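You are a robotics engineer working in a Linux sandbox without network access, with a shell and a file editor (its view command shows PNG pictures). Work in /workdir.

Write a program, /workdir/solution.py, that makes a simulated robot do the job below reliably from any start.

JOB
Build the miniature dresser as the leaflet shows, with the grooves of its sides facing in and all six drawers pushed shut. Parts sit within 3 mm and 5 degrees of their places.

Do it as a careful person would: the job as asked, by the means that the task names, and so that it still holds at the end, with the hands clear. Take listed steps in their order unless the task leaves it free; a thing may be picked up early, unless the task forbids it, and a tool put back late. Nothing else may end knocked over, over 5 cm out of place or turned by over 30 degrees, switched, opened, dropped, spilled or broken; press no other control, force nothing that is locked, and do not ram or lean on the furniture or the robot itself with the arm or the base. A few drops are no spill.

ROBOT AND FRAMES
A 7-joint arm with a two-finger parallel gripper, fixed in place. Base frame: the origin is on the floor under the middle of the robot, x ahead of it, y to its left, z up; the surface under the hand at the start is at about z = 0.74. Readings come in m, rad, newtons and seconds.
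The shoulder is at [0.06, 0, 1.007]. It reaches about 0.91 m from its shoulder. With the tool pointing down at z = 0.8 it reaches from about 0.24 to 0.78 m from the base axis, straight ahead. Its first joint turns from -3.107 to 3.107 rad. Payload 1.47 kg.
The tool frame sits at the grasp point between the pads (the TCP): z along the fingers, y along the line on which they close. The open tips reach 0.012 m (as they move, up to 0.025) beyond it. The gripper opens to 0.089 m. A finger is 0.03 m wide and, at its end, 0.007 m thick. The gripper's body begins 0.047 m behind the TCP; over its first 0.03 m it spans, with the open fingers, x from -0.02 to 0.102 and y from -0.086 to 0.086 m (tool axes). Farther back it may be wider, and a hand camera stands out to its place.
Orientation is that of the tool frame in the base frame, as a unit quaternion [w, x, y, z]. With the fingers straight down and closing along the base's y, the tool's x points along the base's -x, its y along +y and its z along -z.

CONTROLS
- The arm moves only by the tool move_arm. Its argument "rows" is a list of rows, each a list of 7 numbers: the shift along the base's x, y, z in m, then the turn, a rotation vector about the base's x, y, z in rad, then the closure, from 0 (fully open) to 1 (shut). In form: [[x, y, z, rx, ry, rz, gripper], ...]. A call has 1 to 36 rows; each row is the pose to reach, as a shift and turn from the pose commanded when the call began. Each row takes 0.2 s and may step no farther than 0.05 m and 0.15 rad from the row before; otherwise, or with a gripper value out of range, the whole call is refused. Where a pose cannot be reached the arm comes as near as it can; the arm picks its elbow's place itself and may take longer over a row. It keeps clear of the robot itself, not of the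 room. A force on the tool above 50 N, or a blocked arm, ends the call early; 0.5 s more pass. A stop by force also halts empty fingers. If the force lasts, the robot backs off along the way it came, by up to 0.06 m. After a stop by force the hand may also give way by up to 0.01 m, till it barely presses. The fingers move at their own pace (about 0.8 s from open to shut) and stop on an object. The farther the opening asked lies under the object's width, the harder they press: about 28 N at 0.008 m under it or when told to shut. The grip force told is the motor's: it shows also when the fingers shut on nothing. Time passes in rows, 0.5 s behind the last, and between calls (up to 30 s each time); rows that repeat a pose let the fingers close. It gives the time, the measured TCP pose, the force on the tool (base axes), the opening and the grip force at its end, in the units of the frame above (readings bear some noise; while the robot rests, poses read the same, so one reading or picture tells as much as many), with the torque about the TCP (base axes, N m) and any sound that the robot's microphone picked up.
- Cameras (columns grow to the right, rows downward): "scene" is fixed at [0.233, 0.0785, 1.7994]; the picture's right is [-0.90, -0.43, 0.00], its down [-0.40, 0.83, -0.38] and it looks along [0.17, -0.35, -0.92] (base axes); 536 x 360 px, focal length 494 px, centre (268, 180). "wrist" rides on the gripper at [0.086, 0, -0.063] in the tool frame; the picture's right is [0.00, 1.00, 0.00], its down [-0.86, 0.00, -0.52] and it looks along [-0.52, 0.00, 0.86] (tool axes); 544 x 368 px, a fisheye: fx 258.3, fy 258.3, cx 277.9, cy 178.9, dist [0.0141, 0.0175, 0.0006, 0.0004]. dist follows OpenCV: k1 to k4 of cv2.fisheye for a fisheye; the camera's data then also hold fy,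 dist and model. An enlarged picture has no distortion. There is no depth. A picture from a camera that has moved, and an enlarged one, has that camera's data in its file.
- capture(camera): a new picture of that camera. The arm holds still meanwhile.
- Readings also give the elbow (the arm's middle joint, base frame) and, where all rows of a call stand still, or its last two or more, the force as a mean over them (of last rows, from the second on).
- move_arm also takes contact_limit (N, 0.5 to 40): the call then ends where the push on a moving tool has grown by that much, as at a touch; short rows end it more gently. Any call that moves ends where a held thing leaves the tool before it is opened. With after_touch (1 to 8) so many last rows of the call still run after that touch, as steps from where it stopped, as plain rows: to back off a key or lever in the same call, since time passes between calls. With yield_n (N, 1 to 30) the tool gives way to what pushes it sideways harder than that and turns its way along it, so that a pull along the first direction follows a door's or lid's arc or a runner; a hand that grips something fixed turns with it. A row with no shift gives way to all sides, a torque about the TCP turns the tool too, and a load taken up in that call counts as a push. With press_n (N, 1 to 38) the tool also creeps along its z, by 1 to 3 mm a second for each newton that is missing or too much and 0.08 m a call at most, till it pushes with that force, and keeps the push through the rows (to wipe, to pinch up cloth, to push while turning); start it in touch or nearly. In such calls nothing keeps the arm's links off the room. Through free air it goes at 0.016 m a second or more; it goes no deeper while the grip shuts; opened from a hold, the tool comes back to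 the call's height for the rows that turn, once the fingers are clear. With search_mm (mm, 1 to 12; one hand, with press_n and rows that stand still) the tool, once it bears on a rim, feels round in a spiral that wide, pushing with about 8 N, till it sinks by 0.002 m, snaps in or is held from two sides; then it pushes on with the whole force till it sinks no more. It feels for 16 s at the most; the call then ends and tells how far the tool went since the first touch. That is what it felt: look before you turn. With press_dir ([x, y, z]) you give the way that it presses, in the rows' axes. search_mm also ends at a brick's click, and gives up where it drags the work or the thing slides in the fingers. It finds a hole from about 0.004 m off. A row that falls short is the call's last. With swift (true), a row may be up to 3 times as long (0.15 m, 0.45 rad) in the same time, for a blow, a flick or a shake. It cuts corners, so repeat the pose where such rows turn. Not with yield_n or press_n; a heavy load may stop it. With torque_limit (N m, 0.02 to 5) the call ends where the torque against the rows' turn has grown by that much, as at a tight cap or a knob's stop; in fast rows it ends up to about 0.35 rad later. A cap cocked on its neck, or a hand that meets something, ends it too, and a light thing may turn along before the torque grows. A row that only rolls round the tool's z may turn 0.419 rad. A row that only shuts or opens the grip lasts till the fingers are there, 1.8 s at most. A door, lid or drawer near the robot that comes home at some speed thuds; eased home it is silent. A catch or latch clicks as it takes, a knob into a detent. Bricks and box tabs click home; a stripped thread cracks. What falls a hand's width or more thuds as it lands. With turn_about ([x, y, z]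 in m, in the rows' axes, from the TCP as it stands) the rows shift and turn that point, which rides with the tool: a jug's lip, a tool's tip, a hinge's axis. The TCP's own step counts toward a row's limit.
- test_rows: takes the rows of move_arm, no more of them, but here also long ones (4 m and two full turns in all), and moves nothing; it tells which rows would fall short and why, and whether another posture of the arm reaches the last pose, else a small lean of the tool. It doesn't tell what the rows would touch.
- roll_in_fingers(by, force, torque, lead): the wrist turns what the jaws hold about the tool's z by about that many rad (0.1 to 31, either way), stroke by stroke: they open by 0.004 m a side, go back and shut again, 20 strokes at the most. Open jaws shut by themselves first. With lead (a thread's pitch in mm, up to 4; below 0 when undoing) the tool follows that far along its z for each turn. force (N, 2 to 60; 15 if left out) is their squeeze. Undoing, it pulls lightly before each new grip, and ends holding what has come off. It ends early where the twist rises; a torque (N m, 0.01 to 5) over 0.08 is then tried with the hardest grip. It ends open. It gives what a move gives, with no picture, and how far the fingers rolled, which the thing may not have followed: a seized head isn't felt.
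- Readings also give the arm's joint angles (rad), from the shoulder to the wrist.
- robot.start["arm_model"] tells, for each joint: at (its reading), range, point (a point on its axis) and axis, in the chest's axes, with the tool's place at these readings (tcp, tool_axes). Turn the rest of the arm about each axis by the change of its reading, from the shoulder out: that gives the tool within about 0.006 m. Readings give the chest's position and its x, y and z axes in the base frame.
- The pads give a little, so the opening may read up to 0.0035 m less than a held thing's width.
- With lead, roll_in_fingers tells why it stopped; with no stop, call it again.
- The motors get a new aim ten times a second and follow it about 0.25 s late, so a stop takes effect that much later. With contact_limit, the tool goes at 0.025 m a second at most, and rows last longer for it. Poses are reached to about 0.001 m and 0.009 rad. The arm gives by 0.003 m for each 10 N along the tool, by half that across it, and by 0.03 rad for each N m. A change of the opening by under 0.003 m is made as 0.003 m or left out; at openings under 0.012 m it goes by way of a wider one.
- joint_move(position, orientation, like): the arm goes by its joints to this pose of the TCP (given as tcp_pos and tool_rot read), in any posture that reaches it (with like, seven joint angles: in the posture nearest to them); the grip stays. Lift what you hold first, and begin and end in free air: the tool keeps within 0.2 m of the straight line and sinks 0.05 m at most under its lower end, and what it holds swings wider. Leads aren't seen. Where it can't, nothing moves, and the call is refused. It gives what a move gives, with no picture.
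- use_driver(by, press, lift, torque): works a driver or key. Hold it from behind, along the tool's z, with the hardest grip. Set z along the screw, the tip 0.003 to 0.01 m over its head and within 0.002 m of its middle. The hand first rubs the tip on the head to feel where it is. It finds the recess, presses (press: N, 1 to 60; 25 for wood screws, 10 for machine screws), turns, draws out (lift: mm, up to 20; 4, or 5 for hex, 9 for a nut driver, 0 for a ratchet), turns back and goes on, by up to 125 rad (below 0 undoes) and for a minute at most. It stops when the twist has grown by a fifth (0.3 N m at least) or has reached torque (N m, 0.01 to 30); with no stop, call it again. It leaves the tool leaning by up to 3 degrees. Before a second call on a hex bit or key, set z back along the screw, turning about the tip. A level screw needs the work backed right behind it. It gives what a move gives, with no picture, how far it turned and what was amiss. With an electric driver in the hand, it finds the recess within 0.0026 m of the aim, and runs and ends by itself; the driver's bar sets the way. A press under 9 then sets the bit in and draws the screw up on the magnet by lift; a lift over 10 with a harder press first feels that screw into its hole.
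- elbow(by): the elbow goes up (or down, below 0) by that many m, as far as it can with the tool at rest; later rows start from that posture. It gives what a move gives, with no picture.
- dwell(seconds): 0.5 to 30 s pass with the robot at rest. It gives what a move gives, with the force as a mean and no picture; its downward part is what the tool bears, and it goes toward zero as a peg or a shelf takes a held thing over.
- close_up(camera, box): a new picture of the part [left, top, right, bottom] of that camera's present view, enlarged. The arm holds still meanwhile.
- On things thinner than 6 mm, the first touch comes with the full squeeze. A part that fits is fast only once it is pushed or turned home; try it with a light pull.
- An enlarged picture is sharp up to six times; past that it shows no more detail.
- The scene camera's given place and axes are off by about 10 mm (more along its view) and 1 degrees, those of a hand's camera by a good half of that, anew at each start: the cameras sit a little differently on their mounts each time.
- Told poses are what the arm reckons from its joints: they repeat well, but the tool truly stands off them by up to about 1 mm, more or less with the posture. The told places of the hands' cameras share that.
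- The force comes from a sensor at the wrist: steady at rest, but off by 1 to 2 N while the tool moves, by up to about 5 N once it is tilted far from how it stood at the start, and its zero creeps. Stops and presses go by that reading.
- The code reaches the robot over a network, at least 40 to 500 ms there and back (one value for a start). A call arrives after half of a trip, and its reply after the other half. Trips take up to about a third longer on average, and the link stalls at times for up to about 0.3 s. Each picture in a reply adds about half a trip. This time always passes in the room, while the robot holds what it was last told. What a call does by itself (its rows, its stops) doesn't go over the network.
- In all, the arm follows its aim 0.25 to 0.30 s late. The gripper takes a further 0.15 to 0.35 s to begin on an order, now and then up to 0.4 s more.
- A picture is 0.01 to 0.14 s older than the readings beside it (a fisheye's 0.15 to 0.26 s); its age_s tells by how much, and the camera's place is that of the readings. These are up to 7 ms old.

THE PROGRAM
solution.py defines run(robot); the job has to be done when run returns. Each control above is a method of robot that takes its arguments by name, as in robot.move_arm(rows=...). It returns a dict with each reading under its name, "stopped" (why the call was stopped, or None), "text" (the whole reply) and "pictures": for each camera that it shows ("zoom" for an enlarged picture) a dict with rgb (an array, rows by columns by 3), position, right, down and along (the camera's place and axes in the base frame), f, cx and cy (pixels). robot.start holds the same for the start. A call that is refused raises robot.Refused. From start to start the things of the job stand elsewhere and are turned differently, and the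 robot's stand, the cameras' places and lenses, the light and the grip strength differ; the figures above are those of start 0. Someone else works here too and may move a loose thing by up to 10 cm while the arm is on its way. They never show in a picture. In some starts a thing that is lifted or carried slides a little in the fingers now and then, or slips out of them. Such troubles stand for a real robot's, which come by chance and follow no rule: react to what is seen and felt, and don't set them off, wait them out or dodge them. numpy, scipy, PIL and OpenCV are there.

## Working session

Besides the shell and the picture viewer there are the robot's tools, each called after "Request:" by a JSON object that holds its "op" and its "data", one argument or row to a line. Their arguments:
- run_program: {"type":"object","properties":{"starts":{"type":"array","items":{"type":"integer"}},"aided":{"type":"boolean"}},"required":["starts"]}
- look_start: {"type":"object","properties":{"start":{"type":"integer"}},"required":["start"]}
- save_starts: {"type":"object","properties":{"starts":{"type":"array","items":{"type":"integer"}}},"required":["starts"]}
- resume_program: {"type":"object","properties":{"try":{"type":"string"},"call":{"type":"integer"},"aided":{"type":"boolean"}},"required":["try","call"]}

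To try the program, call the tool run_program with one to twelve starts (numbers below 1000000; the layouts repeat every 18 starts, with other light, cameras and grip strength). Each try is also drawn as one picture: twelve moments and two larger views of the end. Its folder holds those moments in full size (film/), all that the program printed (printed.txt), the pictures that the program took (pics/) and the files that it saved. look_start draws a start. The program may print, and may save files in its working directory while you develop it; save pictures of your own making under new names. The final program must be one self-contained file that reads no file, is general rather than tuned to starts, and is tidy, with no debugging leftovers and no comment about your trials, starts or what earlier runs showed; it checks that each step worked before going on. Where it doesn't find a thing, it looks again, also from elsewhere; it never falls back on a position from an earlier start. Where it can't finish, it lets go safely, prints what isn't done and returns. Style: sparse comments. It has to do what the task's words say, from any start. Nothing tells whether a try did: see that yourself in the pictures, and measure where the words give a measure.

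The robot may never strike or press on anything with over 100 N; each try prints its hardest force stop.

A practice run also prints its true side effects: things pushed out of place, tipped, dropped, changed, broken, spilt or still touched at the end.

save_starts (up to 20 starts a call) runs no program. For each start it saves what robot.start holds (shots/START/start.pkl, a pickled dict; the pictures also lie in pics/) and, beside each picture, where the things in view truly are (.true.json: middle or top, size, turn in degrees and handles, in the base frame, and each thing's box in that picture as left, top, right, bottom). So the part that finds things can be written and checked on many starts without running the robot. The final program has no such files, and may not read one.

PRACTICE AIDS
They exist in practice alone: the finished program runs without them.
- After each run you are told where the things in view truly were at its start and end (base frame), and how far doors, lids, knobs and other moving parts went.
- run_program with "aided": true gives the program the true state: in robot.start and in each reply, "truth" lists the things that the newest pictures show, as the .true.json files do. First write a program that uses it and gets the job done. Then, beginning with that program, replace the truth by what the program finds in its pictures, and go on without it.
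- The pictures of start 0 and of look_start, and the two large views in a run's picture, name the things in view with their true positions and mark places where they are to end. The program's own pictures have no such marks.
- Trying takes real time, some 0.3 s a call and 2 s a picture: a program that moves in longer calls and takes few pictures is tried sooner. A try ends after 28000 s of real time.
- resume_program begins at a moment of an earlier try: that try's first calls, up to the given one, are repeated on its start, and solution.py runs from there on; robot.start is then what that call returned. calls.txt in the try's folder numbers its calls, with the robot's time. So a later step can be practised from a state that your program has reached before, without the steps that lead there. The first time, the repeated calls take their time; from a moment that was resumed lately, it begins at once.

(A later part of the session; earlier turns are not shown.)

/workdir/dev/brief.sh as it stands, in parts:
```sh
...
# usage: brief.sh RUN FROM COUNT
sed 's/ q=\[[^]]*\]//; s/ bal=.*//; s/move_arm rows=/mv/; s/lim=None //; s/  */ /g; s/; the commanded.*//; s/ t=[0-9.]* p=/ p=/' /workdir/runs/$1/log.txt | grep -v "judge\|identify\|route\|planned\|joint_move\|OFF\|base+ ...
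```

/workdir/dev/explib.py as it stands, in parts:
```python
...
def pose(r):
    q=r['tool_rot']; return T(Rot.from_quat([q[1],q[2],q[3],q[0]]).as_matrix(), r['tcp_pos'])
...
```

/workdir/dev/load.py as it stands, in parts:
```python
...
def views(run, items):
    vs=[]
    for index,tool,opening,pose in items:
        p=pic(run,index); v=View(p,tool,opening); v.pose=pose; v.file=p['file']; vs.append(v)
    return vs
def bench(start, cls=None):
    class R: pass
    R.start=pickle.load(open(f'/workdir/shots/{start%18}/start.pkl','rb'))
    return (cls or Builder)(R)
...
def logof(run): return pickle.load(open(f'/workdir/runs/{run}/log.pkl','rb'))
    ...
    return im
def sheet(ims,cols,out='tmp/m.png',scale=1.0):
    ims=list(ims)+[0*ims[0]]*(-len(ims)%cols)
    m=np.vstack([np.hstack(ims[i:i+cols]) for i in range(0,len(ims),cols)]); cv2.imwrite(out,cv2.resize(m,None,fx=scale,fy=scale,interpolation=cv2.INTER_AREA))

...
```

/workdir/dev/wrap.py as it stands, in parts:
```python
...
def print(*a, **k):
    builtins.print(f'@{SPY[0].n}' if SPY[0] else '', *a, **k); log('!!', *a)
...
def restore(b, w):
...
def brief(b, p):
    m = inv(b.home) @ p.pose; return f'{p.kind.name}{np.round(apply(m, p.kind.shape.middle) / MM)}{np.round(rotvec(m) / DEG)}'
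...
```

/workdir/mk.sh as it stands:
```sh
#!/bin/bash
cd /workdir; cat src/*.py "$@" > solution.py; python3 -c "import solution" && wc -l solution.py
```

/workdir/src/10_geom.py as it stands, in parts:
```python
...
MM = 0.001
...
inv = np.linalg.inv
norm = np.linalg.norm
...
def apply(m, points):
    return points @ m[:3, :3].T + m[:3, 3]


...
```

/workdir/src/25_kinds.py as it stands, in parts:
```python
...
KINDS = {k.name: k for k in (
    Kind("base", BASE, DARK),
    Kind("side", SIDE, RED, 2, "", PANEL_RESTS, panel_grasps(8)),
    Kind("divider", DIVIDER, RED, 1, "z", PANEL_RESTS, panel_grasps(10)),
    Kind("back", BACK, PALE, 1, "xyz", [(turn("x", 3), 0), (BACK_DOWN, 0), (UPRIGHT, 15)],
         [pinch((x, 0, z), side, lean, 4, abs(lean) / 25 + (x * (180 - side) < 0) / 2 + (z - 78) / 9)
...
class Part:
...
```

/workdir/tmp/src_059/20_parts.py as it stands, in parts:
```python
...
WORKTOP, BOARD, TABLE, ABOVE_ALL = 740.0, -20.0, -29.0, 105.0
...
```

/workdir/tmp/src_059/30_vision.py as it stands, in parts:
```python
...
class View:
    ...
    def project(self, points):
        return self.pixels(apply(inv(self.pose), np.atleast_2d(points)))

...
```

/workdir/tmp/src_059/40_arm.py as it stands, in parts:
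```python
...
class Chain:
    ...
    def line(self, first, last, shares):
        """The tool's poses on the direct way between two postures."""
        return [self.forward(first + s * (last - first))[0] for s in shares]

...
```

Request:
{"op": "run_program", "data": {
  "starts": [118,119,120,121,122,123,124,125],
  "aided": true
}}

```text
start 118: the program ran to its end; ended at 776 s after 469 calls; force stops 0; side effects: none; picture: runs/060_start118/film.png
truly, at the start (base frame, m): dresser side middle [0.223, 0.506, 0.805], turned -45.0 degrees; dresser divider middle [0.177, 0.552, 0.805], turned -45.0 degrees; dresser side middle [0.131, 0.598, 0.805], turned 135.0 degrees; dresser back middle [0.2, 0.652, 0.8], turned -45.0 degrees; dresser top middle [0.132, 0.45, 0.762], turned -45.0 degrees; gallery rail middle [0.032, 0.576, 0.763], turned -45.0 degrees; drawer shelf middle [0.35, 0.23, 0.76], turned -45.0 degrees; drawer shelf middle [0.407, 0.173, 0.76], turned -45.0 degrees; drawer shelf middle [0.463, 0.117, 0.76], turned -45.0 degrees; drawer shelf middle [0.52, 0.06, 0.76], turned -45.0 degrees; miniature drawer middle [0.479, 0.369, 0.762], turned -77.0 degrees; miniature drawer middle [0.549, 0.239, 0.762], turned 73.0 degrees; miniature drawer middle [0.722, 0.232, 0.759], turned 130.0 degrees; miniature drawer middle [0.432, 0.25, 0.762], turned -37.0 degrees; miniature drawer middle [0.247, 0.239, 0.762], turned -65.0 degrees; miniature drawer middle [0.647, 0.174, 0.762], turned -165.0 degrees
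truly, at the end (base frame, m): dresser side middle [0.322, 0.478, 0.813], turned -45.0 degrees; dresser divider middle [0.365, 0.435, 0.813], turned -45.0 degrees; dresser side middle [0.408, 0.391, 0.813], turned 135.0 degrees; dresser back middle [0.384, 0.453, 0.807], turned -45.0 degrees; dresser top middle [0.366, 0.436, 0.863], turned -45.0 degrees; gallery rail middle [0.379, 0.449, 0.874], turned -45.0 degrees; drawer shelf middle [0.35, 0.23, 0.76], turned -45.0 degrees; drawer shelf middle [0.407, 0.173, 0.76], turned -45.0 degrees; drawer shelf middle [0.463, 0.117, 0.76], turned -45.0 degrees; drawer shelf middle [0.52, 0.06, 0.76], turned -45.0 degrees; miniature drawer middle [0.479, 0.369, 0.762], turned -77.0 degrees; miniature drawer middle [0.549, 0.239, 0.762], turned 73.0 degrees; miniature drawer middle [0.722, 0.232, 0.759], turned 130.0 degrees; miniature drawer middle [0.432, 0.25, 0.762], turned -37.0 degrees; miniature drawer middle [0.247, 0.239, 0.762], turned -65.0 degrees; miniature drawer middle [0.647, 0.174, 0.762], turned -165.0 degrees
@222 DROP top [  1.  -0. 128.]
@222 top: dropped
@310    lies
@325 DROP rail [-16.  17. 177.]
@325 rail: dropped
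@380    lies rail[-16.  16. 114.][-0.  0. -0.]
@395 DROP rail [ -0.  19. 125.]
@396 rail: dropped
@412    lies rail[  1.  19. 106.][ 0.  0. -0.]
@427 DROP rail [  0.  19. 125.]
@428 rail: dropped
@444    lies rail[  1.  18. 106.][-0.  0. -0.]
@468 ALL DONE
@468 drift [0.63 1.07] -0.1
@469 Not done: lower left shelf, lower right shelf, upper left shelf, upper right shelf, bottom left drawer, bottom right drawer, middle left drawer, middle right drawer, upper left drawer, upper right drawer.
@469 t 776.1

start 119: the program ran to its end; ended at 895 s after 573 calls; force stops 0; side effects: none; picture: runs/060_start119/film.png
truly, at the start (base frame, m): dresser side middle [0.223, 0.576, 0.805], turned -45.0 degrees; dresser divider middle [0.177, 0.622, 0.805], turned -45.0 degrees; dresser side middle [0.131, 0.668, 0.805], turned 135.0 degrees; dresser back middle [0.2, 0.723, 0.8], turned -45.0 degrees; dresser top middle [0.132, 0.521, 0.762], turned -45.0 degrees; gallery rail middle [0.032, 0.647, 0.763], turned -45.0 degrees; drawer shelf middle [0.35, 0.301, 0.76], turned -45.0 degrees; drawer shelf middle [0.407, 0.244, 0.76], turned -45.0 degrees; drawer shelf middle [0.463, 0.187, 0.76], turned -45.0 degrees; drawer shelf middle [0.52, 0.131, 0.76], turned -45.0 degrees; miniature drawer middle [0.487, 0.431, 0.762], turned 13.0 degrees; miniature drawer middle [0.608, 0.348, 0.762], turned 121.0 degrees; miniature drawer middle [0.729, 0.26, 0.76], turned 6.0 degrees; miniature drawer middle [0.223, 0.356, 0.762], turned -144.0 degrees; miniature drawer middle [0.503, 0.29, 0.762], turned -45.0 degrees; miniature drawer middle [0.653, 0.213, 0.762], turned 143.0 degrees
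truly, at the end (base frame, m): dresser side middle [0.321, 0.549, 0.813], turned -45.0 degrees; dresser divider middle [0.365, 0.506, 0.813], turned -45.0 degrees; dresser side middle [0.408, 0.463, 0.813], turned 135.0 degrees; dresser back middle [0.384, 0.525, 0.807], turned 135.0 degrees; dresser top middle [0.366, 0.508, 0.868], turned 135.0 degrees; gallery rail middle [0.032, 0.647, 0.763], turned -45.0 degrees; drawer shelf middle [0.35, 0.3, 0.76], turned -45.0 degrees; drawer shelf middle [0.407, 0.244, 0.76], turned -45.0 degrees; drawer shelf middle [0.463, 0.187, 0.76], turned -45.0 degrees; drawer shelf middle [0.52, 0.131, 0.76], turned -45.0 degrees; miniature drawer middle [0.437, 0.366, 0.762], turned 15.0 degrees; miniature drawer middle [0.608, 0.348, 0.762], turned 121.0 degrees; miniature drawer middle [0.729, 0.26, 0.76], turned 6.0 degrees; miniature drawer middle [0.223, 0.356, 0.762], turned -144.0 degrees; miniature drawer middle [0.503, 0.29, 0.762], turned -45.0 degrees; miniature drawer middle [0.653, 0.213, 0.762], turned 143.0 degrees
@166 back: the back has slid in the fingers
@225 DROP top [-39. -23. 144.]
@225 top: dropped
@238    lies top[-49. -96. -15.][   1.    0. -163.]
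@253 DROP top [-48. -96. 139.]
@253 top: dropped
@266    lies top[-57. -98. -15.][177.  30.  -0.]
@284 DROP top [ -0.  -1. 119.]
@285 top: dropped
@339    lies top[ 83. 145.  11.][-2.  1.  0.]
@354 top: no top can be brought to its place
@367 top: no top can be brought to its place
@379 top: no top can be brought to its place
@391 top: no top can be brought to its place
@403 top: no top can be brought to its place
@489 top: no top can be brought to its place
@573 top: no top can be brought to its place
@573 FAILED the top couldn't be fitted
@573 drift [-0.19  1.11] 0.3
@573 Not done: top, lower left shelf, lower right shelf, upper left shelf, upper right shelf, bottom left drawer, bottom right drawer, middle left drawer, middle right drawer, upper left drawer, upper right drawer, rail.
@573 t 894.6

start 120: the program ran to its end; ended at 673 s after 376 calls; force stops 0; side effects: none; picture: runs/060_start120/film.png
truly, at the start (base frame, m): dresser side middle [0.187, 0.541, 0.805], turned -45.0 degrees; dresser divider middle [0.141, 0.587, 0.805], turned -45.0 degrees; dresser side middle [0.095, 0.633, 0.805], turned 135.0 degrees; dresser back middle [0.164, 0.687, 0.8], turned -45.0 degrees; dresser top middle [0.097, 0.486, 0.762], turned -45.0 degrees; gallery rail middle [-0.004, 0.612, 0.763], turned -45.0 degrees; drawer shelf middle [0.315, 0.265, 0.76], turned -45.0 degrees; drawer shelf middle [0.371, 0.209, 0.76], turned -45.0 degrees; drawer shelf middle [0.428, 0.152, 0.76], turned -45.0 degrees; drawer shelf middle [0.484, 0.095, 0.76], turned -45.0 degrees; miniature drawer middle [0.425, 0.258, 0.762], turned -168.0 degrees; miniature drawer middle [0.523, 0.292, 0.762], turned 119.0 degrees; miniature drawer middle [0.635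, 0.316, 0.761], turned 168.0 degrees; miniature drawer middle [0.394, 0.364, 0.762], turned 50.0 degrees; miniature drawer middle [0.675, 0.218, 0.762], turned -158.0 degrees; miniature drawer middle [0.6, 0.178, 0.762], turned 117.0 degrees
truly, at the end (base frame, m): dresser side middle [0.286, 0.513, 0.813], turned -45.0 degrees; dresser divider middle [0.329, 0.47, 0.813], turned -45.0 degrees; dresser side middle [0.372, 0.427, 0.813], turned 135.0 degrees; dresser back middle [0.348, 0.488, 0.807], turned 135.0 degrees; dresser top middle [0.157, 0.493, 0.753], turned -47.0 degrees; gallery rail middle [-0.004, 0.612, 0.763], turned -45.0 degrees; drawer shelf middle [0.315, 0.265, 0.76], turned -45.0 degrees; drawer shelf middle [0.371, 0.209, 0.76], turned -45.0 degrees; drawer shelf middle [0.428, 0.152, 0.76], turned -45.0 degrees; drawer shelf middle [0.484, 0.095, 0.76], turned -45.0 degrees; miniature drawer middle [0.425, 0.258, 0.762], turned -168.0 degrees; miniature drawer middle [0.523, 0.292, 0.762], turned 120.0 degrees; miniature drawer middle [0.635, 0.316, 0.761], turned 168.0 degrees; miniature drawer middle [0.394, 0.364, 0.762], turned 50.0 degrees; miniature drawer middle [0.675, 0.218, 0.762], turned -158.0 degrees; miniature drawer middle [0.6, 0.178, 0.762], turned 117.0 degrees
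@205 DROP top [-175. -156.   89.]
@205 top: dropped
@218    lies top[-175. -155.   -7.][-1. -0.  0.]
@231 DROP top [-137. -108.  142.]
@231 top: dropped
@244    lies top[-138. -108.  -16.][  3. 180.  -1.]
@254 top: the fingers didn't get hold of the top
@274 top: the fingers didn't get hold of the top
@294 top: the fingers didn't get hold of the top
@313 top: the fingers didn't get hold of the top
@334 top: the fingers didn't get hold of the top
@354 top: the fingers didn't get hold of the top
@374 top: the fingers didn't get hold of the top
@374 FAILED the top couldn't be fitted
@374 drift [0.76 0.28] -0.0
@375 Not done: top, lower left shelf, lower right shelf, upper left shelf, upper right shelf, bottom left drawer, bottom right drawer, middle left drawer, middle right drawer, upper left drawer, upper right drawer, rail.
@375 t 673.1

start 121: the program ran to its end; ended at 2539 s after 1364 calls; force stops 0; side effects: none; picture: runs/060_start121/film.png
truly, at the start (base frame, m): dresser side middle [0.415, 0.2, 0.805], turned -90.0 degrees; dresser divider middle [0.415, 0.265, 0.805], turned -90.0 degrees; dresser side middle [0.415, 0.33, 0.805], turned 90.0 degrees; dresser back middle [0.502, 0.32, 0.8], turned -90.0 degrees; dresser top middle [0.312, 0.225, 0.762], turned -90.0 degrees; gallery rail middle [0.33, 0.385, 0.763], turned -90.0 degrees; drawer shelf middle [0.31, -0.085, 0.76], turned -90.0 degrees; drawer shelf middle [0.31, -0.165, 0.76], turned -90.0 degrees; drawer shelf middle [0.31, -0.245, 0.76], turned -90.0 degrees; drawer shelf middle [0.31, -0.325, 0.76], turned -90.0 degrees; miniature drawer middle [0.509, -0.095, 0.762], turned 12.0 degrees; miniature drawer middle [0.486, -0.187, 0.762], turned 83.0 degrees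; miniature drawer middle [0.511, -0.354, 0.762], turned -42.0 degrees; miniature drawer middle [0.272, -0.004, 0.762], turned 178.0 degrees; miniature drawer middle [0.411, -0.2, 0.762], turned -90.0 degrees; miniature drawer middle [0.383, -0.349, 0.762], turned 75.0 degrees
truly, at the end (base frame, m): dresser side middle [0.467, -0.012, 0.813], turned 90.0 degrees; dresser divider middle [0.467, 0.049, 0.813], turned -90.0 degrees; dresser side middle [0.466, 0.11, 0.813], turned -90.0 degrees; dresser back middle [0.494, 0.049, 0.807], turned -90.0 degrees; dresser top middle [0.454, 0.049, 0.869], turned 90.0 degrees; gallery rail middle [0.33, 0.385, 0.763], turned -90.0 degrees; drawer shelf middle [0.31, -0.085, 0.76], turned -90.0 degrees; drawer shelf middle [0.31, -0.165, 0.76], turned -90.0 degrees; drawer shelf middle [0.31, -0.245, 0.76], turned -90.0 degrees; drawer shelf middle [0.31, -0.325, 0.76], turned -90.0 degrees; miniature drawer middle [0.509, -0.095, 0.762], turned 12.0 degrees; miniature drawer middle [0.486, -0.187, 0.762], turned 83.0 degrees; miniature drawer middle [0.511, -0.354, 0.762], turned -42.0 degrees; miniature drawer middle [0.272, -0.004, 0.762], turned 178.0 degrees; miniature drawer middle [0.411, -0.2, 0.762], turned -90.0 degrees; miniature drawer middle [0.383, -0.349, 0.762], turned 75.0 degrees
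@115 left side: the arm didn't get there (stopped in row 4: the held thing left the tool; the commanded pose is now the measured one)
@218 left side: it isn't seen in its place
@281 right side: the arm didn't get there (stopped in row 6: the held thing left the tool; the commanded pose is now the measured one)
@389 DROP top [-51. -26. 144.]
@389 top: dropped
@402    lies top[ -45. -111.  -15.][-176.   34.   -0.]
@417 DROP top [ -3.  -8. 143.]
@417 top: dropped
@518    lies
@529 top: it doesn't sit in its place
@607 DROP top [  0.  -2. 116.]
@608 top: dropped
@700    lies
@709 top: it isn't seen in its place
@820 top: it isn't seen in its place
@923 top: it isn't seen in its place
@1032 top: it isn't seen in its place
@1153 top: it isn't seen in its place
@1256 top: it isn't seen in its place
@1362 top: it isn't seen in its place
@1362 FAILED the top couldn't be fitted
@1362 drift [1.63 1.67] 0.3
@1363 Not done: top, lower left shelf, lower right shelf, upper left shelf, upper right shelf, bottom left drawer, bottom right drawer, middle left drawer, middle right drawer, upper left drawer, upper right drawer, rail.
@1363 t 2538.7

start 122: the program ran to its end; ended at 1205 s after 788 calls; force stops 0; side effects: none; picture: runs/060_start122/film.png
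truly, at the start (base frame, m): dresser side middle [0.258, 0.541, 0.805], turned -45.0 degrees; dresser divider middle [0.212, 0.587, 0.805], turned -45.0 degrees; dresser side middle [0.166, 0.633, 0.805], turned 135.0 degrees; dresser back middle [0.235, 0.687, 0.8], turned -45.0 degrees; dresser top middle [0.168, 0.486, 0.762], turned -45.0 degrees; gallery rail middle [0.067, 0.612, 0.763], turned -45.0 degrees; drawer shelf middle [0.385, 0.265, 0.76], turned -45.0 degrees; drawer shelf middle [0.442, 0.209, 0.76], turned -45.0 degrees; drawer shelf middle [0.499, 0.152, 0.76], turned -45.0 degrees; drawer shelf middle [0.555, 0.095, 0.76], turned -45.0 degrees; miniature drawer middle [0.55, 0.371, 0.762], turned 147.0 degrees; miniature drawer middle [0.619, 0.31, 0.762], turned -125.0 degrees; miniature drawer middle [0.706, 0.172, 0.76], turned -8.0 degrees; miniature drawer middle [0.242, 0.316, 0.762], turned -40.0 degrees; miniature drawer middle [0.5, 0.3, 0.762], turned -100.0 degrees; miniature drawer middle [0.594, 0.218, 0.762], turned 180.0 degrees
truly, at the end (base frame, m): dresser side middle [0.357, 0.513, 0.813], turned -45.0 degrees; dresser divider middle [0.4, 0.47, 0.813], turned -45.0 degrees; dresser side middle [0.443, 0.427, 0.813], turned 135.0 degrees; dresser back middle [0.419, 0.489, 0.807], turned 135.0 degrees; dresser top middle [0.402, 0.471, 0.863], turned -45.0 degrees; gallery rail middle [0.067, 0.612, 0.763], turned -45.0 degrees; drawer shelf middle [0.385, 0.265, 0.76], turned -45.0 degrees; drawer shelf middle [0.442, 0.209, 0.76], turned -45.0 degrees; drawer shelf middle [0.499, 0.152, 0.76], turned -45.0 degrees; drawer shelf middle [0.555, 0.095, 0.76], turned -45.0 degrees; miniature drawer middle [0.113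, 0.694, 0.762], turned 135.0 degrees; miniature drawer middle [0.609, 0.319, 0.762], turned -135.0 degrees; miniature drawer middle [0.706, 0.172, 0.76], turned -8.0 degrees; miniature drawer middle [0.242, 0.316, 0.762], turned -40.0 degrees; miniature drawer middle [0.5, 0.3, 0.762], turned -100.0 degrees; miniature drawer middle [0.594, 0.218, 0.762], turned 180.0 degrees
@210 DROP top [  1.  -0. 127.]
@210 top: dropped
@223    lies top[125. 150.   4.][-6. -1. -0.]
@271 top: no top can be brought to its place
@362 top: no top can be brought to its place
@443 top: no top can be brought to its place
@530 top: no top can be brought to its place
@614 top: no top can be brought to its place
@703 top: no top can be brought to its place
@788 top: no top can be brought to its place
@788 FAILED the top couldn't be fitted
@788 drift [0.69 0.4 ] 0.2
@788 Not done: top, lower left shelf, lower right shelf, upper left shelf, upper right shelf, bottom left drawer, bottom right drawer, middle left drawer, middle right drawer, upper left drawer, upper right drawer, rail.
@788 t 1205.0

start 123: the program ran to its end; ended at 834 s after 534 calls; force stops 0; side effects: none; picture: runs/060_start123/film.png
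truly, at the start (base frame, m): dresser side middle [0.329, 0.541, 0.805], turned -45.0 degrees; dresser divider middle [0.283, 0.587, 0.805], turned -45.0 degrees; dresser side middle [0.237, 0.633, 0.805], turned 135.0 degrees; dresser back middle [0.306, 0.687, 0.8], turned -45.0 degrees; dresser top middle [0.238, 0.486, 0.762], turned -45.0 degrees; gallery rail middle [0.138, 0.612, 0.763], turned -45.0 degrees; drawer shelf middle [0.456, 0.265, 0.76], turned -45.0 degrees; drawer shelf middle [0.513, 0.209, 0.76], turned -45.0 degrees; drawer shelf middle [0.569, 0.152, 0.76], turned -45.0 degrees; drawer shelf middle [0.626, 0.095, 0.76], turned -45.0 degrees; miniature drawer middle [0.628, 0.391, 0.762], turned 141.0 degrees; miniature drawer middle [0.512, 0.344, 0.762], turned -133.0 degrees; miniature drawer middle [0.775, 0.292, 0.762], turned -144.0 degrees; miniature drawer middle [0.321, 0.369, 0.762], turned -72.0 degrees; miniature drawer middle [0.602, 0.273, 0.762], turned -59.0 degrees; miniature drawer middle [0.737, 0.177, 0.762], turned 36.0 degrees
truly, at the end (base frame, m): dresser side middle [0.428, 0.514, 0.813], turned -45.0 degrees; dresser divider middle [0.471, 0.471, 0.813], turned -45.0 degrees; dresser side middle [0.514, 0.428, 0.813], turned 135.0 degrees; dresser back middle [0.491, 0.49, 0.807], turned -45.0 degrees; dresser top middle [0.472, 0.472, 0.863], turned -45.0 degrees; gallery rail middle [0.485, 0.486, 0.874], turned -45.0 degrees; drawer shelf middle [0.456, 0.265, 0.76], turned -45.0 degrees; drawer shelf middle [0.513, 0.209, 0.76], turned -45.0 degrees; drawer shelf middle [0.569, 0.152, 0.76], turned -45.0 degrees; drawer shelf middle [0.626, 0.095, 0.76], turned -45.0 degrees; miniature drawer middle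 [0.628, 0.391, 0.762], turned 141.0 degrees; miniature drawer middle [0.512, 0.344, 0.762], turned -133.0 degrees; miniature drawer middle [0.775, 0.292, 0.762], turned -144.0 degrees; miniature drawer middle [0.321, 0.369, 0.762], turned -72.0 degrees; miniature drawer middle [0.602, 0.273, 0.762], turned -59.0 degrees; miniature drawer middle [0.737, 0.177, 0.762], turned 36.0 degrees
@211 DROP top [  0.   1. 117.]
@212 top: dropped
@295    lies
@311 DROP rail [ -1.  19. 133.]
@311 rail: dropped
@366    lies rail[  0.  19. 106.][ -0.  -0. 180.]
@381 DROP rail [  0.  19. 125.]
@382 rail: dropped
@438    lies rail[ -6.  19. 107.][ 0. -2. -0.]
@453 DROP rail [ -0.  19. 126.]
@454 rail: dropped
@508    lies rail[ -0.  19. 107.][-0. -0. -0.]
@533 ALL DONE
@533 drift [-0.39  1.5 ] -0.1
@534 Not done: lower left shelf, lower right shelf, upper left shelf, upper right shelf, bottom left drawer, bottom right drawer, middle left drawer, middle right drawer, upper left drawer, upper right drawer.
@534 t 833.6

start 124: the program ran to its end; ended at 1502 s after 928 calls; force stops 0; side effects: none; picture: runs/060_start124/film.png
truly, at the start (base frame, m): dresser side middle [0.415, 0.2, 0.805], turned -90.0 degrees; dresser divider middle [0.415, 0.265, 0.805], turned -90.0 degrees; dresser side middle [0.415, 0.33, 0.805], turned 90.0 degrees; dresser back middle [0.502, 0.32, 0.8], turned -90.0 degrees; dresser top middle [0.312, 0.225, 0.762], turned -90.0 degrees; gallery rail middle [0.33, 0.385, 0.763], turned -90.0 degrees; drawer shelf middle [0.31, -0.085, 0.76], turned -90.0 degrees; drawer shelf middle [0.31, -0.165, 0.76], turned -90.0 degrees; drawer shelf middle [0.31, -0.245, 0.76], turned -90.0 degrees; drawer shelf middle [0.31,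 -0.325, 0.76], turned -90.0 degrees; miniature drawer middle [0.526, -0.137, 0.762], turned -21.0 degrees; miniature drawer middle [0.489, -0.22, 0.762], turned 170.0 degrees; miniature drawer middle [0.542, -0.336, 0.762], turned 105.0 degrees; miniature drawer middle [0.397, -0.084, 0.762], turned 31.0 degrees; miniature drawer middle [0.415, -0.188, 0.762], turned 83.0 degrees; miniature drawer middle [0.411, -0.29, 0.762], turned -90.0 degrees
truly, at the end (base frame, m): dresser side middle [0.466, 0.111, 0.813], turned -90.0 degrees; dresser divider middle [0.466, 0.05, 0.813], turned -90.0 degrees; dresser side middle [0.466, -0.011, 0.813], turned 90.0 degrees; dresser back middle [0.492, 0.05, 0.807], turned -90.0 degrees; dresser top middle [0.468, 0.05, 0.863], turned 90.0 degrees; gallery rail middle [0.508, 0.059, 0.763], turned -94.0 degrees; drawer shelf middle [0.31, -0.085, 0.76], turned -90.0 degrees; drawer shelf middle [0.31, -0.165, 0.76], turned -90.0 degrees; drawer shelf middle [0.31, -0.245, 0.76], turned -90.0 degrees; drawer shelf middle [0.31, -0.325, 0.76], turned -90.0 degrees; miniature drawer middle [0.464, -0.1, 0.762], turned -30.0 degrees; miniature drawer middle [0.489, -0.22, 0.762], turned 170.0 degrees; miniature drawer middle [0.542, -0.336, 0.762], turned 105.0 degrees; miniature drawer middle [0.418, 0.41, 0.762], turned 30.0 degrees; miniature drawer middle [0.415, -0.188, 0.762], turned 83.0 degrees; miniature drawer middle [0.411, -0.29, 0.762], turned -90.0 degrees
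@209 DROP top [-26. -13. 144.]
@209 top: dropped
@222    lies top[ -39. -121.  -15.][  -0.    1. -173.]
@240 DROP top [ -1.  -0. 129.]
@240 top: dropped
@327    lies
@338 top: it doesn't sit in its place
@362 DROP top [  6.   0. 121.]
@362 top: dropped
@454    lies
@463 top: it doesn't sit in its place
@487 DROP top [  3.   0. 127.]
@487 top: dropped
@501    lies top[  3.  63. -16.][-0. -1. -0.]
@551 DROP rail [ -1.  18. 136.]
@551 rail: dropped
@646    lies
@655 rail: it isn't seen in its place
@748 rail: no rail can be brought to its place
@836 rail: no rail can be brought to its place
@891 rail: no rail can be brought to its place
@903 rail: no rail can be brought to its place
@915 rail: no rail can be brought to its place
@927 rail: no rail can be brought to its place
@927 FAILED the rail couldn't be fitted
@927 drift [-0.1   1.27] -0.3
@928 Not done: lower left shelf, lower right shelf, upper left shelf, upper right shelf, bottom left drawer, bottom right drawer, middle left drawer, middle right drawer, upper left drawer, upper right drawer, rail.
@928 t 1501.5

start 125: the program ran to its end; ended at 2098 s after 1146 calls; force stops 0; side effects: none; picture: runs/060_start125/film.png
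truly, at the start (base frame, m): dresser side middle [0.187, 0.541, 0.805], turned -45.0 degrees; dresser divider middle [0.141, 0.587, 0.805], turned -45.0 degrees; dresser side middle [0.095, 0.633, 0.805], turned 135.0 degrees; dresser back middle [0.164, 0.688, 0.8], turned -45.0 degrees; dresser top middle [0.097, 0.486, 0.762], turned -45.0 degrees; gallery rail middle [-0.004, 0.612, 0.763], turned -45.0 degrees; drawer shelf middle [0.315, 0.265, 0.76], turned -45.0 degrees; drawer shelf middle [0.371, 0.209, 0.76], turned -45.0 degrees; drawer shelf middle [0.428, 0.152, 0.76], turned -45.0 degrees; drawer shelf middle [0.484, 0.095, 0.76], turned -45.0 degrees; miniature drawer middle [0.463, 0.436, 0.762], turned -57.0 degrees; miniature drawer middle [0.534, 0.322, 0.762], turned -45.0 degrees; miniature drawer middle [0.651, 0.257, 0.762], turned 180.0 degrees; miniature drawer middle [0.384, 0.35, 0.762], turned 85.0 degrees; miniature drawer middle [0.437, 0.248, 0.762], turned -25.0 degrees; miniature drawer middle [0.504, 0.18, 0.762], turned 31.0 degrees
truly, at the end (base frame, m): dresser side middle [0.287, 0.512, 0.813], turned -45.0 degrees; dresser divider middle [0.329, 0.47, 0.813], turned -45.0 degrees; dresser side middle [0.372, 0.427, 0.813], turned 135.0 degrees; dresser back middle [0.269, 0.554, 0.785], turned 46.0 degrees; dresser top middle [0.097, 0.486, 0.762], turned -45.0 degrees; gallery rail middle [-0.004, 0.612, 0.763], turned -45.0 degrees; drawer shelf middle [0.315, 0.265, 0.76], turned -45.0 degrees; drawer shelf middle [0.371, 0.209, 0.76], turned -45.0 degrees; drawer shelf middle [0.428, 0.152, 0.76], turned -45.0 degrees; drawer shelf middle [0.484, 0.095, 0.76], turned -45.0 degrees; miniature drawer middle [0.463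, 0.436, 0.762], turned -57.0 degrees; miniature drawer middle [0.534, 0.322, 0.762], turned -45.0 degrees; miniature drawer middle [0.651, 0.257, 0.762], turned 180.0 degrees; miniature drawer middle [0.384, 0.35, 0.762], turned 85.0 degrees; miniature drawer middle [0.437, 0.248, 0.762], turned -25.0 degrees; miniature drawer middle [0.504, 0.18, 0.762], turned 31.0 degrees
@185 back: the arm was stopped on its way (stopped in row 20: the held thing left the tool; the commanded pose is now the measured one)
@356 back: it isn't seen in its place
@513 back: it isn't seen in its place
@684 back: it isn't seen in its place
@819 back: it isn't seen in its place
@965 back: it isn't seen in its place
@1144 back: it isn't seen in its place
@1144 FAILED the back couldn't be fitted
@1144 drift [0.91 0.83] 0.0
@1145 Not done: back, top, lower left shelf, lower right shelf, upper left shelf, upper right shelf, bottom left drawer, bottom right drawer, middle left drawer, middle right drawer, upper left drawer, upper right drawer, rail.
@1145 t 2098.0
```

```bash
cd /workdir; for f in runs/0{19,32,35,36,40,57,58,59,60}_start*/printed.txt; do grep -H "held thing left\|isn't seen in the fingers\|has slid" $f | sed 's/runs\///; s/\/printed.txt//; s/; the commanded.*//; s/the held thing left the tool/LEFT/; s/the arm //'; done | cut -c1-110; grep -A3 "  take top" runs/060_start120/log.txt | grep "take top" | cut -c1-200; grep "STOP" runs/060_start120/log.txt | tail -7 | cut -c1-150
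```

```text
019_start74:@728 rail: was stopped on its way (stopped in row 13: LEFT
019_start76:@296 lower right shelf: didn't get there (stopped in row 6: LEFT
019_start76:@595 upper left drawer: was stopped on its way (stopped in row 13: LEFT
019_start86:@618 upper right drawer: was stopped on its way (stopped in row 22: LEFT
032_start90:@216 back: the back isn't seen in the fingers
032_start92:@394 bottom left drawer: was stopped on its way (stopped in row 8: LEFT
032_start96:@662 middle right drawer: was stopped on its way (stopped in row 26: LEFT
032_start96:@1083 upper right drawer: was stopped on its way (stopped in row 8: LEFT
032_start96:@1107 upper right drawer: was stopped on its way (stopped in row 13: LEFT
035_start104:@315 upper left shelf: was stopped on its way (stopped in row 21: LEFT
035_start104:@543 upper left drawer: was stopped on its way (stopped in row 15: LEFT
035_start105:@895 rail: was stopped on its way (stopped in row 12: LEFT
035_start99:@195 back: was stopped on its way (stopped in row 6: LEFT
035_start99:@239 back: was stopped on its way (stopped in row 8: LEFT
036_start96:@100 left side: was stopped on its way (stopped in row 11: LEFT
040_start108:top: was stopped on its way (stopped in row 6: LEFT
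040_start108:upper left drawer: was stopped on its way (stopped in row 18: LEFT
040_start110:right side: was stopped on its way (stopped in row 13: LEFT
040_start113:lower left shelf: didn't get there (stopped in row 6: LEFT
040_start113:lower left shelf: didn't get there (stopped in row 5: LEFT
040_start113:upper left drawer: was stopped on its way (stopped in row 5: LEFT
040_start115:divider: was stopped on its way (stopped in row 7: LEFT
040_start115:divider: the divider isn't seen in the fingers
040_start115:divider: the divider isn't seen in the fingers
040_start115:divider: the divider isn't seen in the fingers
040_start115:divider: the divider isn't seen in the fingers
040_start115:divider: the divider isn't seen in the fingers
040_start115:divider: the divider isn't seen in the fingers
057_start126:@475 middle left drawer: was stopped on its way (stopped in row 11: LEFT
057_start129:@475 middle right drawer: was stopped on its way (stopped in row 24: LEFT
058_start105:@168 back: the back has slid in the fingers
058_start105:@195 back: the back has slid in the fingers
058_start127:@171 back: the back has slid in the fingers
058_start128:@207 back: was stopped on its way (stopped in row 9: LEFT
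059_start132:top: didn't get there (stopped in row 1: LEFT
059_start134:rail: didn't get there (stopped in row 5: LEFT
059_start135:upper right shelf: didn't get there (stopped in row 6: LEFT
059_start139:upper right drawer: was stopped on its way (stopped in row 13: LEFT
060_start119:@166 back: the back has slid in the fingers
060_start121:@115 left side: didn't get there (stopped in row 4: LEFT
060_start121:@281 right side: didn't get there (stopped in row 6: LEFT
060_start125:@185 back: was stopped on its way (stopped in row 20: LEFT
  take top[-175. -156.   -6.][ 0. -0.  0.] cost 1.14 room 9 g [ 0.  0. 22.] [ 0.  0. -1.] [ 1.5   0.23 -0.    2.15 -0.    0.76 -0.86]
  take top[-175. -155.   -7.][-1. -0.  0.] cost 0.77 room 9 g [ 0.  0. 22.] [ 0.  0. -1.] [ 1.49  0.25  0.    2.12  0.01  0.79 -0.88]
  take top[-138. -108.  -16.][  3. 180.  -1.] cost 4.16 room 9 g [ 0. -0. 24.] [ 0.  0. -1.] [ 1.37  0.3   0.    2.07  0.    0.79 -0.95]
  take top[-138. -109.  -16.][-0. -0. -2.] cost 4.97 room 9 g [ 0. -0. 24.] [-0. -0. -1.] [1.38 0.3  0.   2.08 0.   0.78 2.19]
  take top[-137. -109.  -15.][-0.  0. -2.] cost 5.18 room 9 g [-2. -0. 25.] [ 0.17 -0.   -0.98] [ 1.45  0.38 -0.01  1.93 -0.15  0.95  2.36]
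  take top[-137. -109.  -15.][-1.  0. -2.] cost 5.17 room 9 g [ 2. -0. 25.] [-0.17  0.   -0.98] [1.29 0.23 0.02 2.2  0.25 0.64 1.93]
  take top[-138. -109.  -15.][ 0.  0. -2.] cost 5.77 room 9 g [-2.  0. 25.] [ 0.17 -0.   -0.98] [ 1.46  0.38 -0.01  1.94 -0.16  0.94 -0.78]
  take top[-138. -109.  -16.][-1. -0. -2.] cost 5.11 room 9 g [ 2. -0. 26.] [-0.17  0.   -0.98] [ 1.29  0.23  0.02  2.2   0.24  0.65 -1.2 ]
  take top[-138. -109.  -16.][-1. -0. -2.] cost 6.16 room 9 g [ 0. -0. 24.] [ 0.  0. -1.] [ 1.38  0.3   0.    2.08  0.    0.78 -0.95]
  [203] move_arm rows=11 lim=None t=394.1 p=[ 96.6 485.1 875.2] F=[-0.2 -0.3 -0.2] w=48.4 q=[ 1.25  0.17  0.25  2.11 -0.06  0.87 -0.82] STOP stopped i
  [273] move_arm rows=11 lim=6.0 t=506.6 p=[156.9 494.  775.9] F=[-0.7 -1.2  2. ] w=75.9 q=[ 1.65  0.42 -0.27  2.12  0.19  0.62  2.06] STOP stopped in
  [293] move_arm rows=11 lim=6.0 t=539.9 p=[155.4 495.8 777.5] F=[-0.9 -0.3  0.9] w=75.9 q=[ 1.36  0.47  0.07  1.99 -0.23  0.81  2.41] STOP stopped in
  [312] move_arm rows=11 lim=6.0 t=570.6 p=[158.5 492.1 776.6] F=[ 0.2 -0.8  1.5] w=75.9 q=[1.22 0.37 0.12 2.2  0.23 0.49 1.95] STOP stopped in row 11
  [333] move_arm rows=11 lim=6.0 t=607.0 p=[156.3 495.6 777.1] F=[-1.  -0.9  2.2] w=75.9 q=[ 1.4   0.46  0.03  1.99 -0.21  0.8  -0.75] STOP stopped in
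  [353] move_arm rows=11 lim=6.0 t=637.7 p=[159.6 491.5 776.6] F=[-0.3 -0.6  2.1] w=75.9 q=[ 1.25  0.37  0.09  2.21  0.24  0.49 -1.21] STOP stopped in
  [373] move_arm rows=11 lim=6.0 t=668.2 p=[157.4 493.3 775.7] F=[ 0.  -1.7  2.6] w=75.9 q=[ 1.33  0.41  0.05  2.12 -0.04  0.62 -0.91] STOP stopped in
```

```bash
cd /workdir; ./mk.sh dev/wrap.py; cat > tmp/t.py <<'E'
from dev.load import *
run='060_start124'
R=logof(run)['reviews']
def ortho(b,vs,z,x0,x1,y0,y1,s=3):
    x,y=np.meshgrid(np.arange(x0,x1,1/s),np.arange(y1,y0,-1/s)); P=apply(b.home,np.stack([x,y,0*x+z],-1).reshape(-1,3)*MM)
    c=apply(b.home,np.array([(x0+x1)/2,(y0+y1)/2,z])*MM)
    v=min(vs,key=lambda v:norm((v.pose[:3,3]-c)[:2]))
    im=cv2.remap(v.rgb,v.project(P).reshape(*x.shape,2).astype(np.float32),None,cv2.INTER_CUBIC)[...,::-1].copy()
    for gx in range(x0,x1,20): cv2.putText(im,str(gx),(int((gx-x0)*s),12),0,0.3,(0,255,255)); cv2.line(im,(int((gx-x0)*s),14),(int((gx-x0)*s),22),(0,255,255))
    for gy in range(y0,y1,20): cv2.putText(im,str(gy),(0,int((y1-gy)*s)),0,0.3,(0,255,255)); cv2.line(im,(24,int((y1-gy)*s)),(34,int((y1-gy)*s)),(0,255,255))
    return im
r=[r for r in R if len(r['views'])>=10][-1]
b=bench(124); restore(b,r['world']); vs=views(run,r['views'])
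first=logof(run)['marks'][min(logof(run)['marks'])]['parts']
print([brief(b,Part(KINDS[n],p)) for n,p,_ in first if n!='drawer'])
a=ortho(b,vs,BOARD+9,-280,-80,-200,-20); 
run='057_start120'; F=logof(run)['fits']
c=ortho(b,vs,BOARD+9,-420,-220,-200,-20)
cv2.imwrite('tmp/m.png',np.hstack([c,a]))
E
python3 -m tmp.t
```

```text
2306 solution.py
 ['side[-150.  -53.   36.][ 0.  0. -0.]', 'top[-175. -156.   -7.][ 0.  0. -0.]', 'back[-270.   35.   31.][  0. 180.   5.]', 'side[-280.  -53.   36.][ -0.  -0. 180.]', 'divider[-215.  -53.   36.][  0.  -0. 180.]', 'rail[-335. -137.   -5.][ 0. -0.  0.]', 'shelf[ 215. -158.   -8.][-179.   -0.    0.]', 'shelf[ 375. -158.   -8.][-179.   -0.    4.]', 'shelf[ 134. -158.   -9.][-179.   -0.    1.]', 'shelf[ 295. -158.   -8.][   0. -179.   -1.]']
```

View /workdir/tmp/m.png

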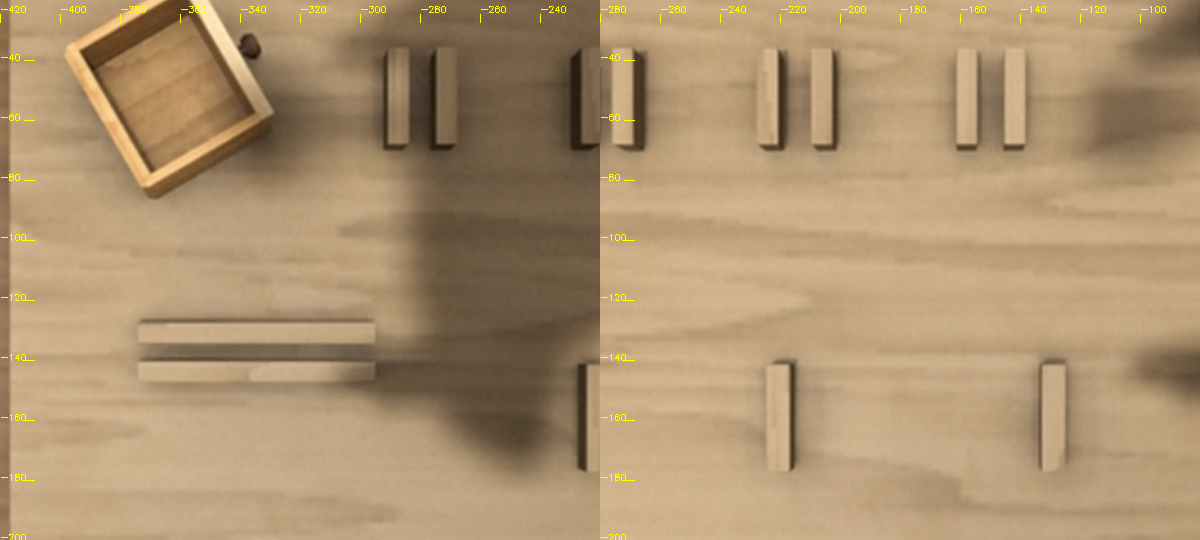

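```bash
cd /workdir; cat > tmp/ortho.py <<'E'
from dev.load import *
def ortho(b,vs,z,x0,x1,y0,y1,s=3):
    x,y=np.meshgrid(np.arange(x0,x1,1/s),np.arange(y1,y0,-1/s)); P=apply(b.home,np.stack([x,y,0*x+z],-1).reshape(-1,3)*MM)
    c=apply(b.home,np.array([(x0+x1)/2,(y0+y1)/2,z])*MM)
    v=min(vs,key=lambda v:norm((v.pose[:3,3]-c)[:2]))
    im=cv2.remap(v.rgb,v.project(P).reshape(*x.shape,2).astype(np.float32),None,cv2.INTER_CUBIC)[...,::-1].copy()
    for gx in range(x0,x1,20): cv2.putText(im,str(gx),(int((gx-x0)*s),12),0,0.3,(0,255,255)); cv2.line(im,(int((gx-x0)*s),14),(int((gx-x0)*s),22),(0,255,255))
    for gy in range(y0,y1,20): cv2.putText(im,str(gy),(0,int((y1-gy)*s)),0,0.3,(0,255,255)); cv2.line(im,(24,int((y1-gy)*s)),(34,int((y1-gy)*s)),(0,255,255))
    return im
E
cat > tmp/t.py <<'E'
from tmp.ortho import *
run='060_start124'
R=logof(run)['reviews']
r=[r for r in R if len(r['views'])>=10][-1]
b=bench(124); restore(b,r['world']); vs=views(run,r['views'])
a=ortho(b,vs,BOARD+11,-360,-180,-20,80)
ims=[a]
for run in ('057_start126','057_start129'):
    R=logof(run)['reviews']; r=R[-1]; b=bench(126); restore(b,r['world']); vs=views(run,r['views'])
    print(run,len(vs),[np.round(apply(inv(b.home),v.pose[:3,3])/MM) for v in vs][:5])
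    first=logof(run)['marks'][min(logof(run)['marks'])]['parts']
    print([brief(b,Part(KINDS[n],p)) for n,p,_ in first if n=='shelf'])
    ims.append(ortho(b,vs,BOARD+9,80,260,-210,-110))
cv2.imwrite('tmp/m.png',np.hstack(ims))
E
python3 -m tmp.t
```

```text
 057_start126 3 [array([320., -27., 287.]), array([456., -24., 286.]), array([ 377., -131.,  287.])]
 ['shelf[ 216. -156.   -9.][  -0.    1. -180.]', 'shelf[ 377. -155.   -7.][177.   0.  -2.]', 'shelf[ 136. -157.   -8.][0. 0. 0.]', 'shelf[ 296. -156.   -8.][   1.    0. -180.]']
 057_start129 3 [array([ 147., -208.,  301.]), array([ 273., -207.,  301.]), array([ 193., -208.,  301.])]
 ['shelf[ 375. -156.   -9.][  -0.    0. -180.]', 'shelf[ 215. -157.   -8.][   0. -180.   -1.]', 'shelf[ 135. -158.   -7.][0. 1. 0.]', 'shelf[ 295. -156.   -8.][   0. -179.   -1.]']
```

View /workdir/tmp/m.png

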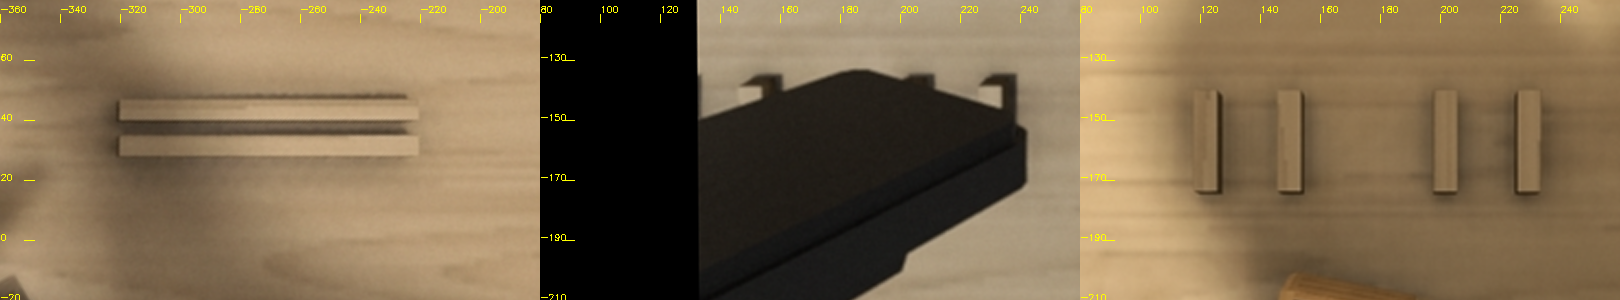

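```bash
cd /workdir; for s in 119 122 124 125; do echo == $s; awk '/DROP|LEFT|held thing/{f=1} f&&/judge (top|rail|back)/{print}' runs/060_start$s/log.txt | awk '{k=$0; sub(/ views.*/,"",k); print k}' | sed 's/  */ /g' | sort -t']' -k3 -r | awk 'NR<=12'; done | cut -c1-90
```

```text
== 119
 judge rail[-335. -139. -5.][ 0. -2. -180.] 0.78
 judge rail[-335. -139. -5.][ 0. -2. 180.] 0.77
 judge top[-57. -98. -15.][177. 30. -0.] 0.76
 judge top[-57. -98. -14.][ -0. -0. -161.] 0.75
 judge top[-49. -96. -15.][ 1. 0. -163.] 0.75
 judge rail[-335. -139. -5.][ -0. 2. -180.] 0.75
 judge rail[-335. -139. -5.][ 0. -1. -180.] 0.74
 judge top[-49. -95. -14.][ 1. 1. -163.] 0.73
 judge rail[-334. -139. -5.][ -0. -0. -180.] 0.71
 judge top[ 83. 145. 10.][-1. 1. 0.] 0.59
 judge top[ 83. 145. 11.][-2. 1. 0.] 0.58
 judge top[ 84. 145. 10.][-4. 1. 0.] 0.48
== 122
 judge rail[-334. -140. -5.][-1. 0. 0.] 0.73
 judge rail[-334. -140. -5.][-1. -0. 0.] 0.73
 judge rail[-334. -140. -5.][-1. -0. -0.] 0.73
 judge rail[-334. -140. -5.][-1. -0. 0.] 0.72
 judge rail[-334. -140. -5.][ 0. -0. 0.] 0.72
 judge rail[-334. -140. -5.][-1. -0. -0.] 0.71
 judge rail[-334. -140. -5.][-1. 0. 0.] 0.70
 judge rail[-334. -140. -4.][-0. 0. 0.] 0.69
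 judge rail[-334. -140. -4.][-0. -0. 0.] 0.69
 judge rail[-334. -140. -4.][-0. -0. 0.] 0.66
 judge rail[-334. -140. -5.][-1. -0. 0.] 0.65
 judge rail[-334. -140. -5.][-1. -0. 0.] 0.62
== 124
 judge rail[-335. -138. -5.][-0. -0. -0.] 0.76
 judge rail[-9. 40. -5.][ 0. 0. 176.] 0.74
 judge top[ -39. -121. -15.][ -0. 1. -173.] 0.72
 judge rail[-9. 41. -5.][-0. 0. -4.] 0.71
 judge rail[-10. 40. -5.][-0. 0. -4.] 0.71
 judge top[ 5. -1. 104.][ 0. -0. -0.] 0.69
 judge top[ -39. -120. -14.][ -1. 1. -173.] 0.67
 judge rail[-335. -138. -6.][-2. -0. 0.] 0.67
 judge rail[-335. -138. -6.][-1. -0. 0.] 0.67
 judge rail[-336. -138. -6.][-1. -0. 0.] 0.66
 judge rail[-9. 41. -5.][-0. 0. -4.] 0.62
 judge top[ 3. 63. -16.][-0. -1. -0.] 0.60
== 125
 judge top[-175. -157. -7.][ 0. -0. 0.] 0.73
 judge rail[-335. -139. -5.][ 0. -0. -180.] 0.72
 judge rail[-335. -139. -5.][ -0. 1. 180.] 0.71
 judge rail[-335. -139. -5.][ 0. -1. -180.] 0.70
 judge rail[-335. -139. -5.][ 0. -1. -180.] 0.70
 judge rail[-335. -139. -5.][ 0. -0. -180.] 0.70
 judge rail[-335. -139. -6.][ -0. -1. -180.] 0.69
 judge rail[-335. -139. -5.][ -0. -1. -180.] 0.69
 judge rail[-335. -139. -5.][ 0. -1. -180.] 0.68
 judge top[-175. -156. -6.][ 0. -0. -0.] 0.67
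 judge top[-175. -157. -7.][0. 0. 0.] 0.66
 judge top[-175. -157. -7.][-0. 0. -0.] 0.66
```

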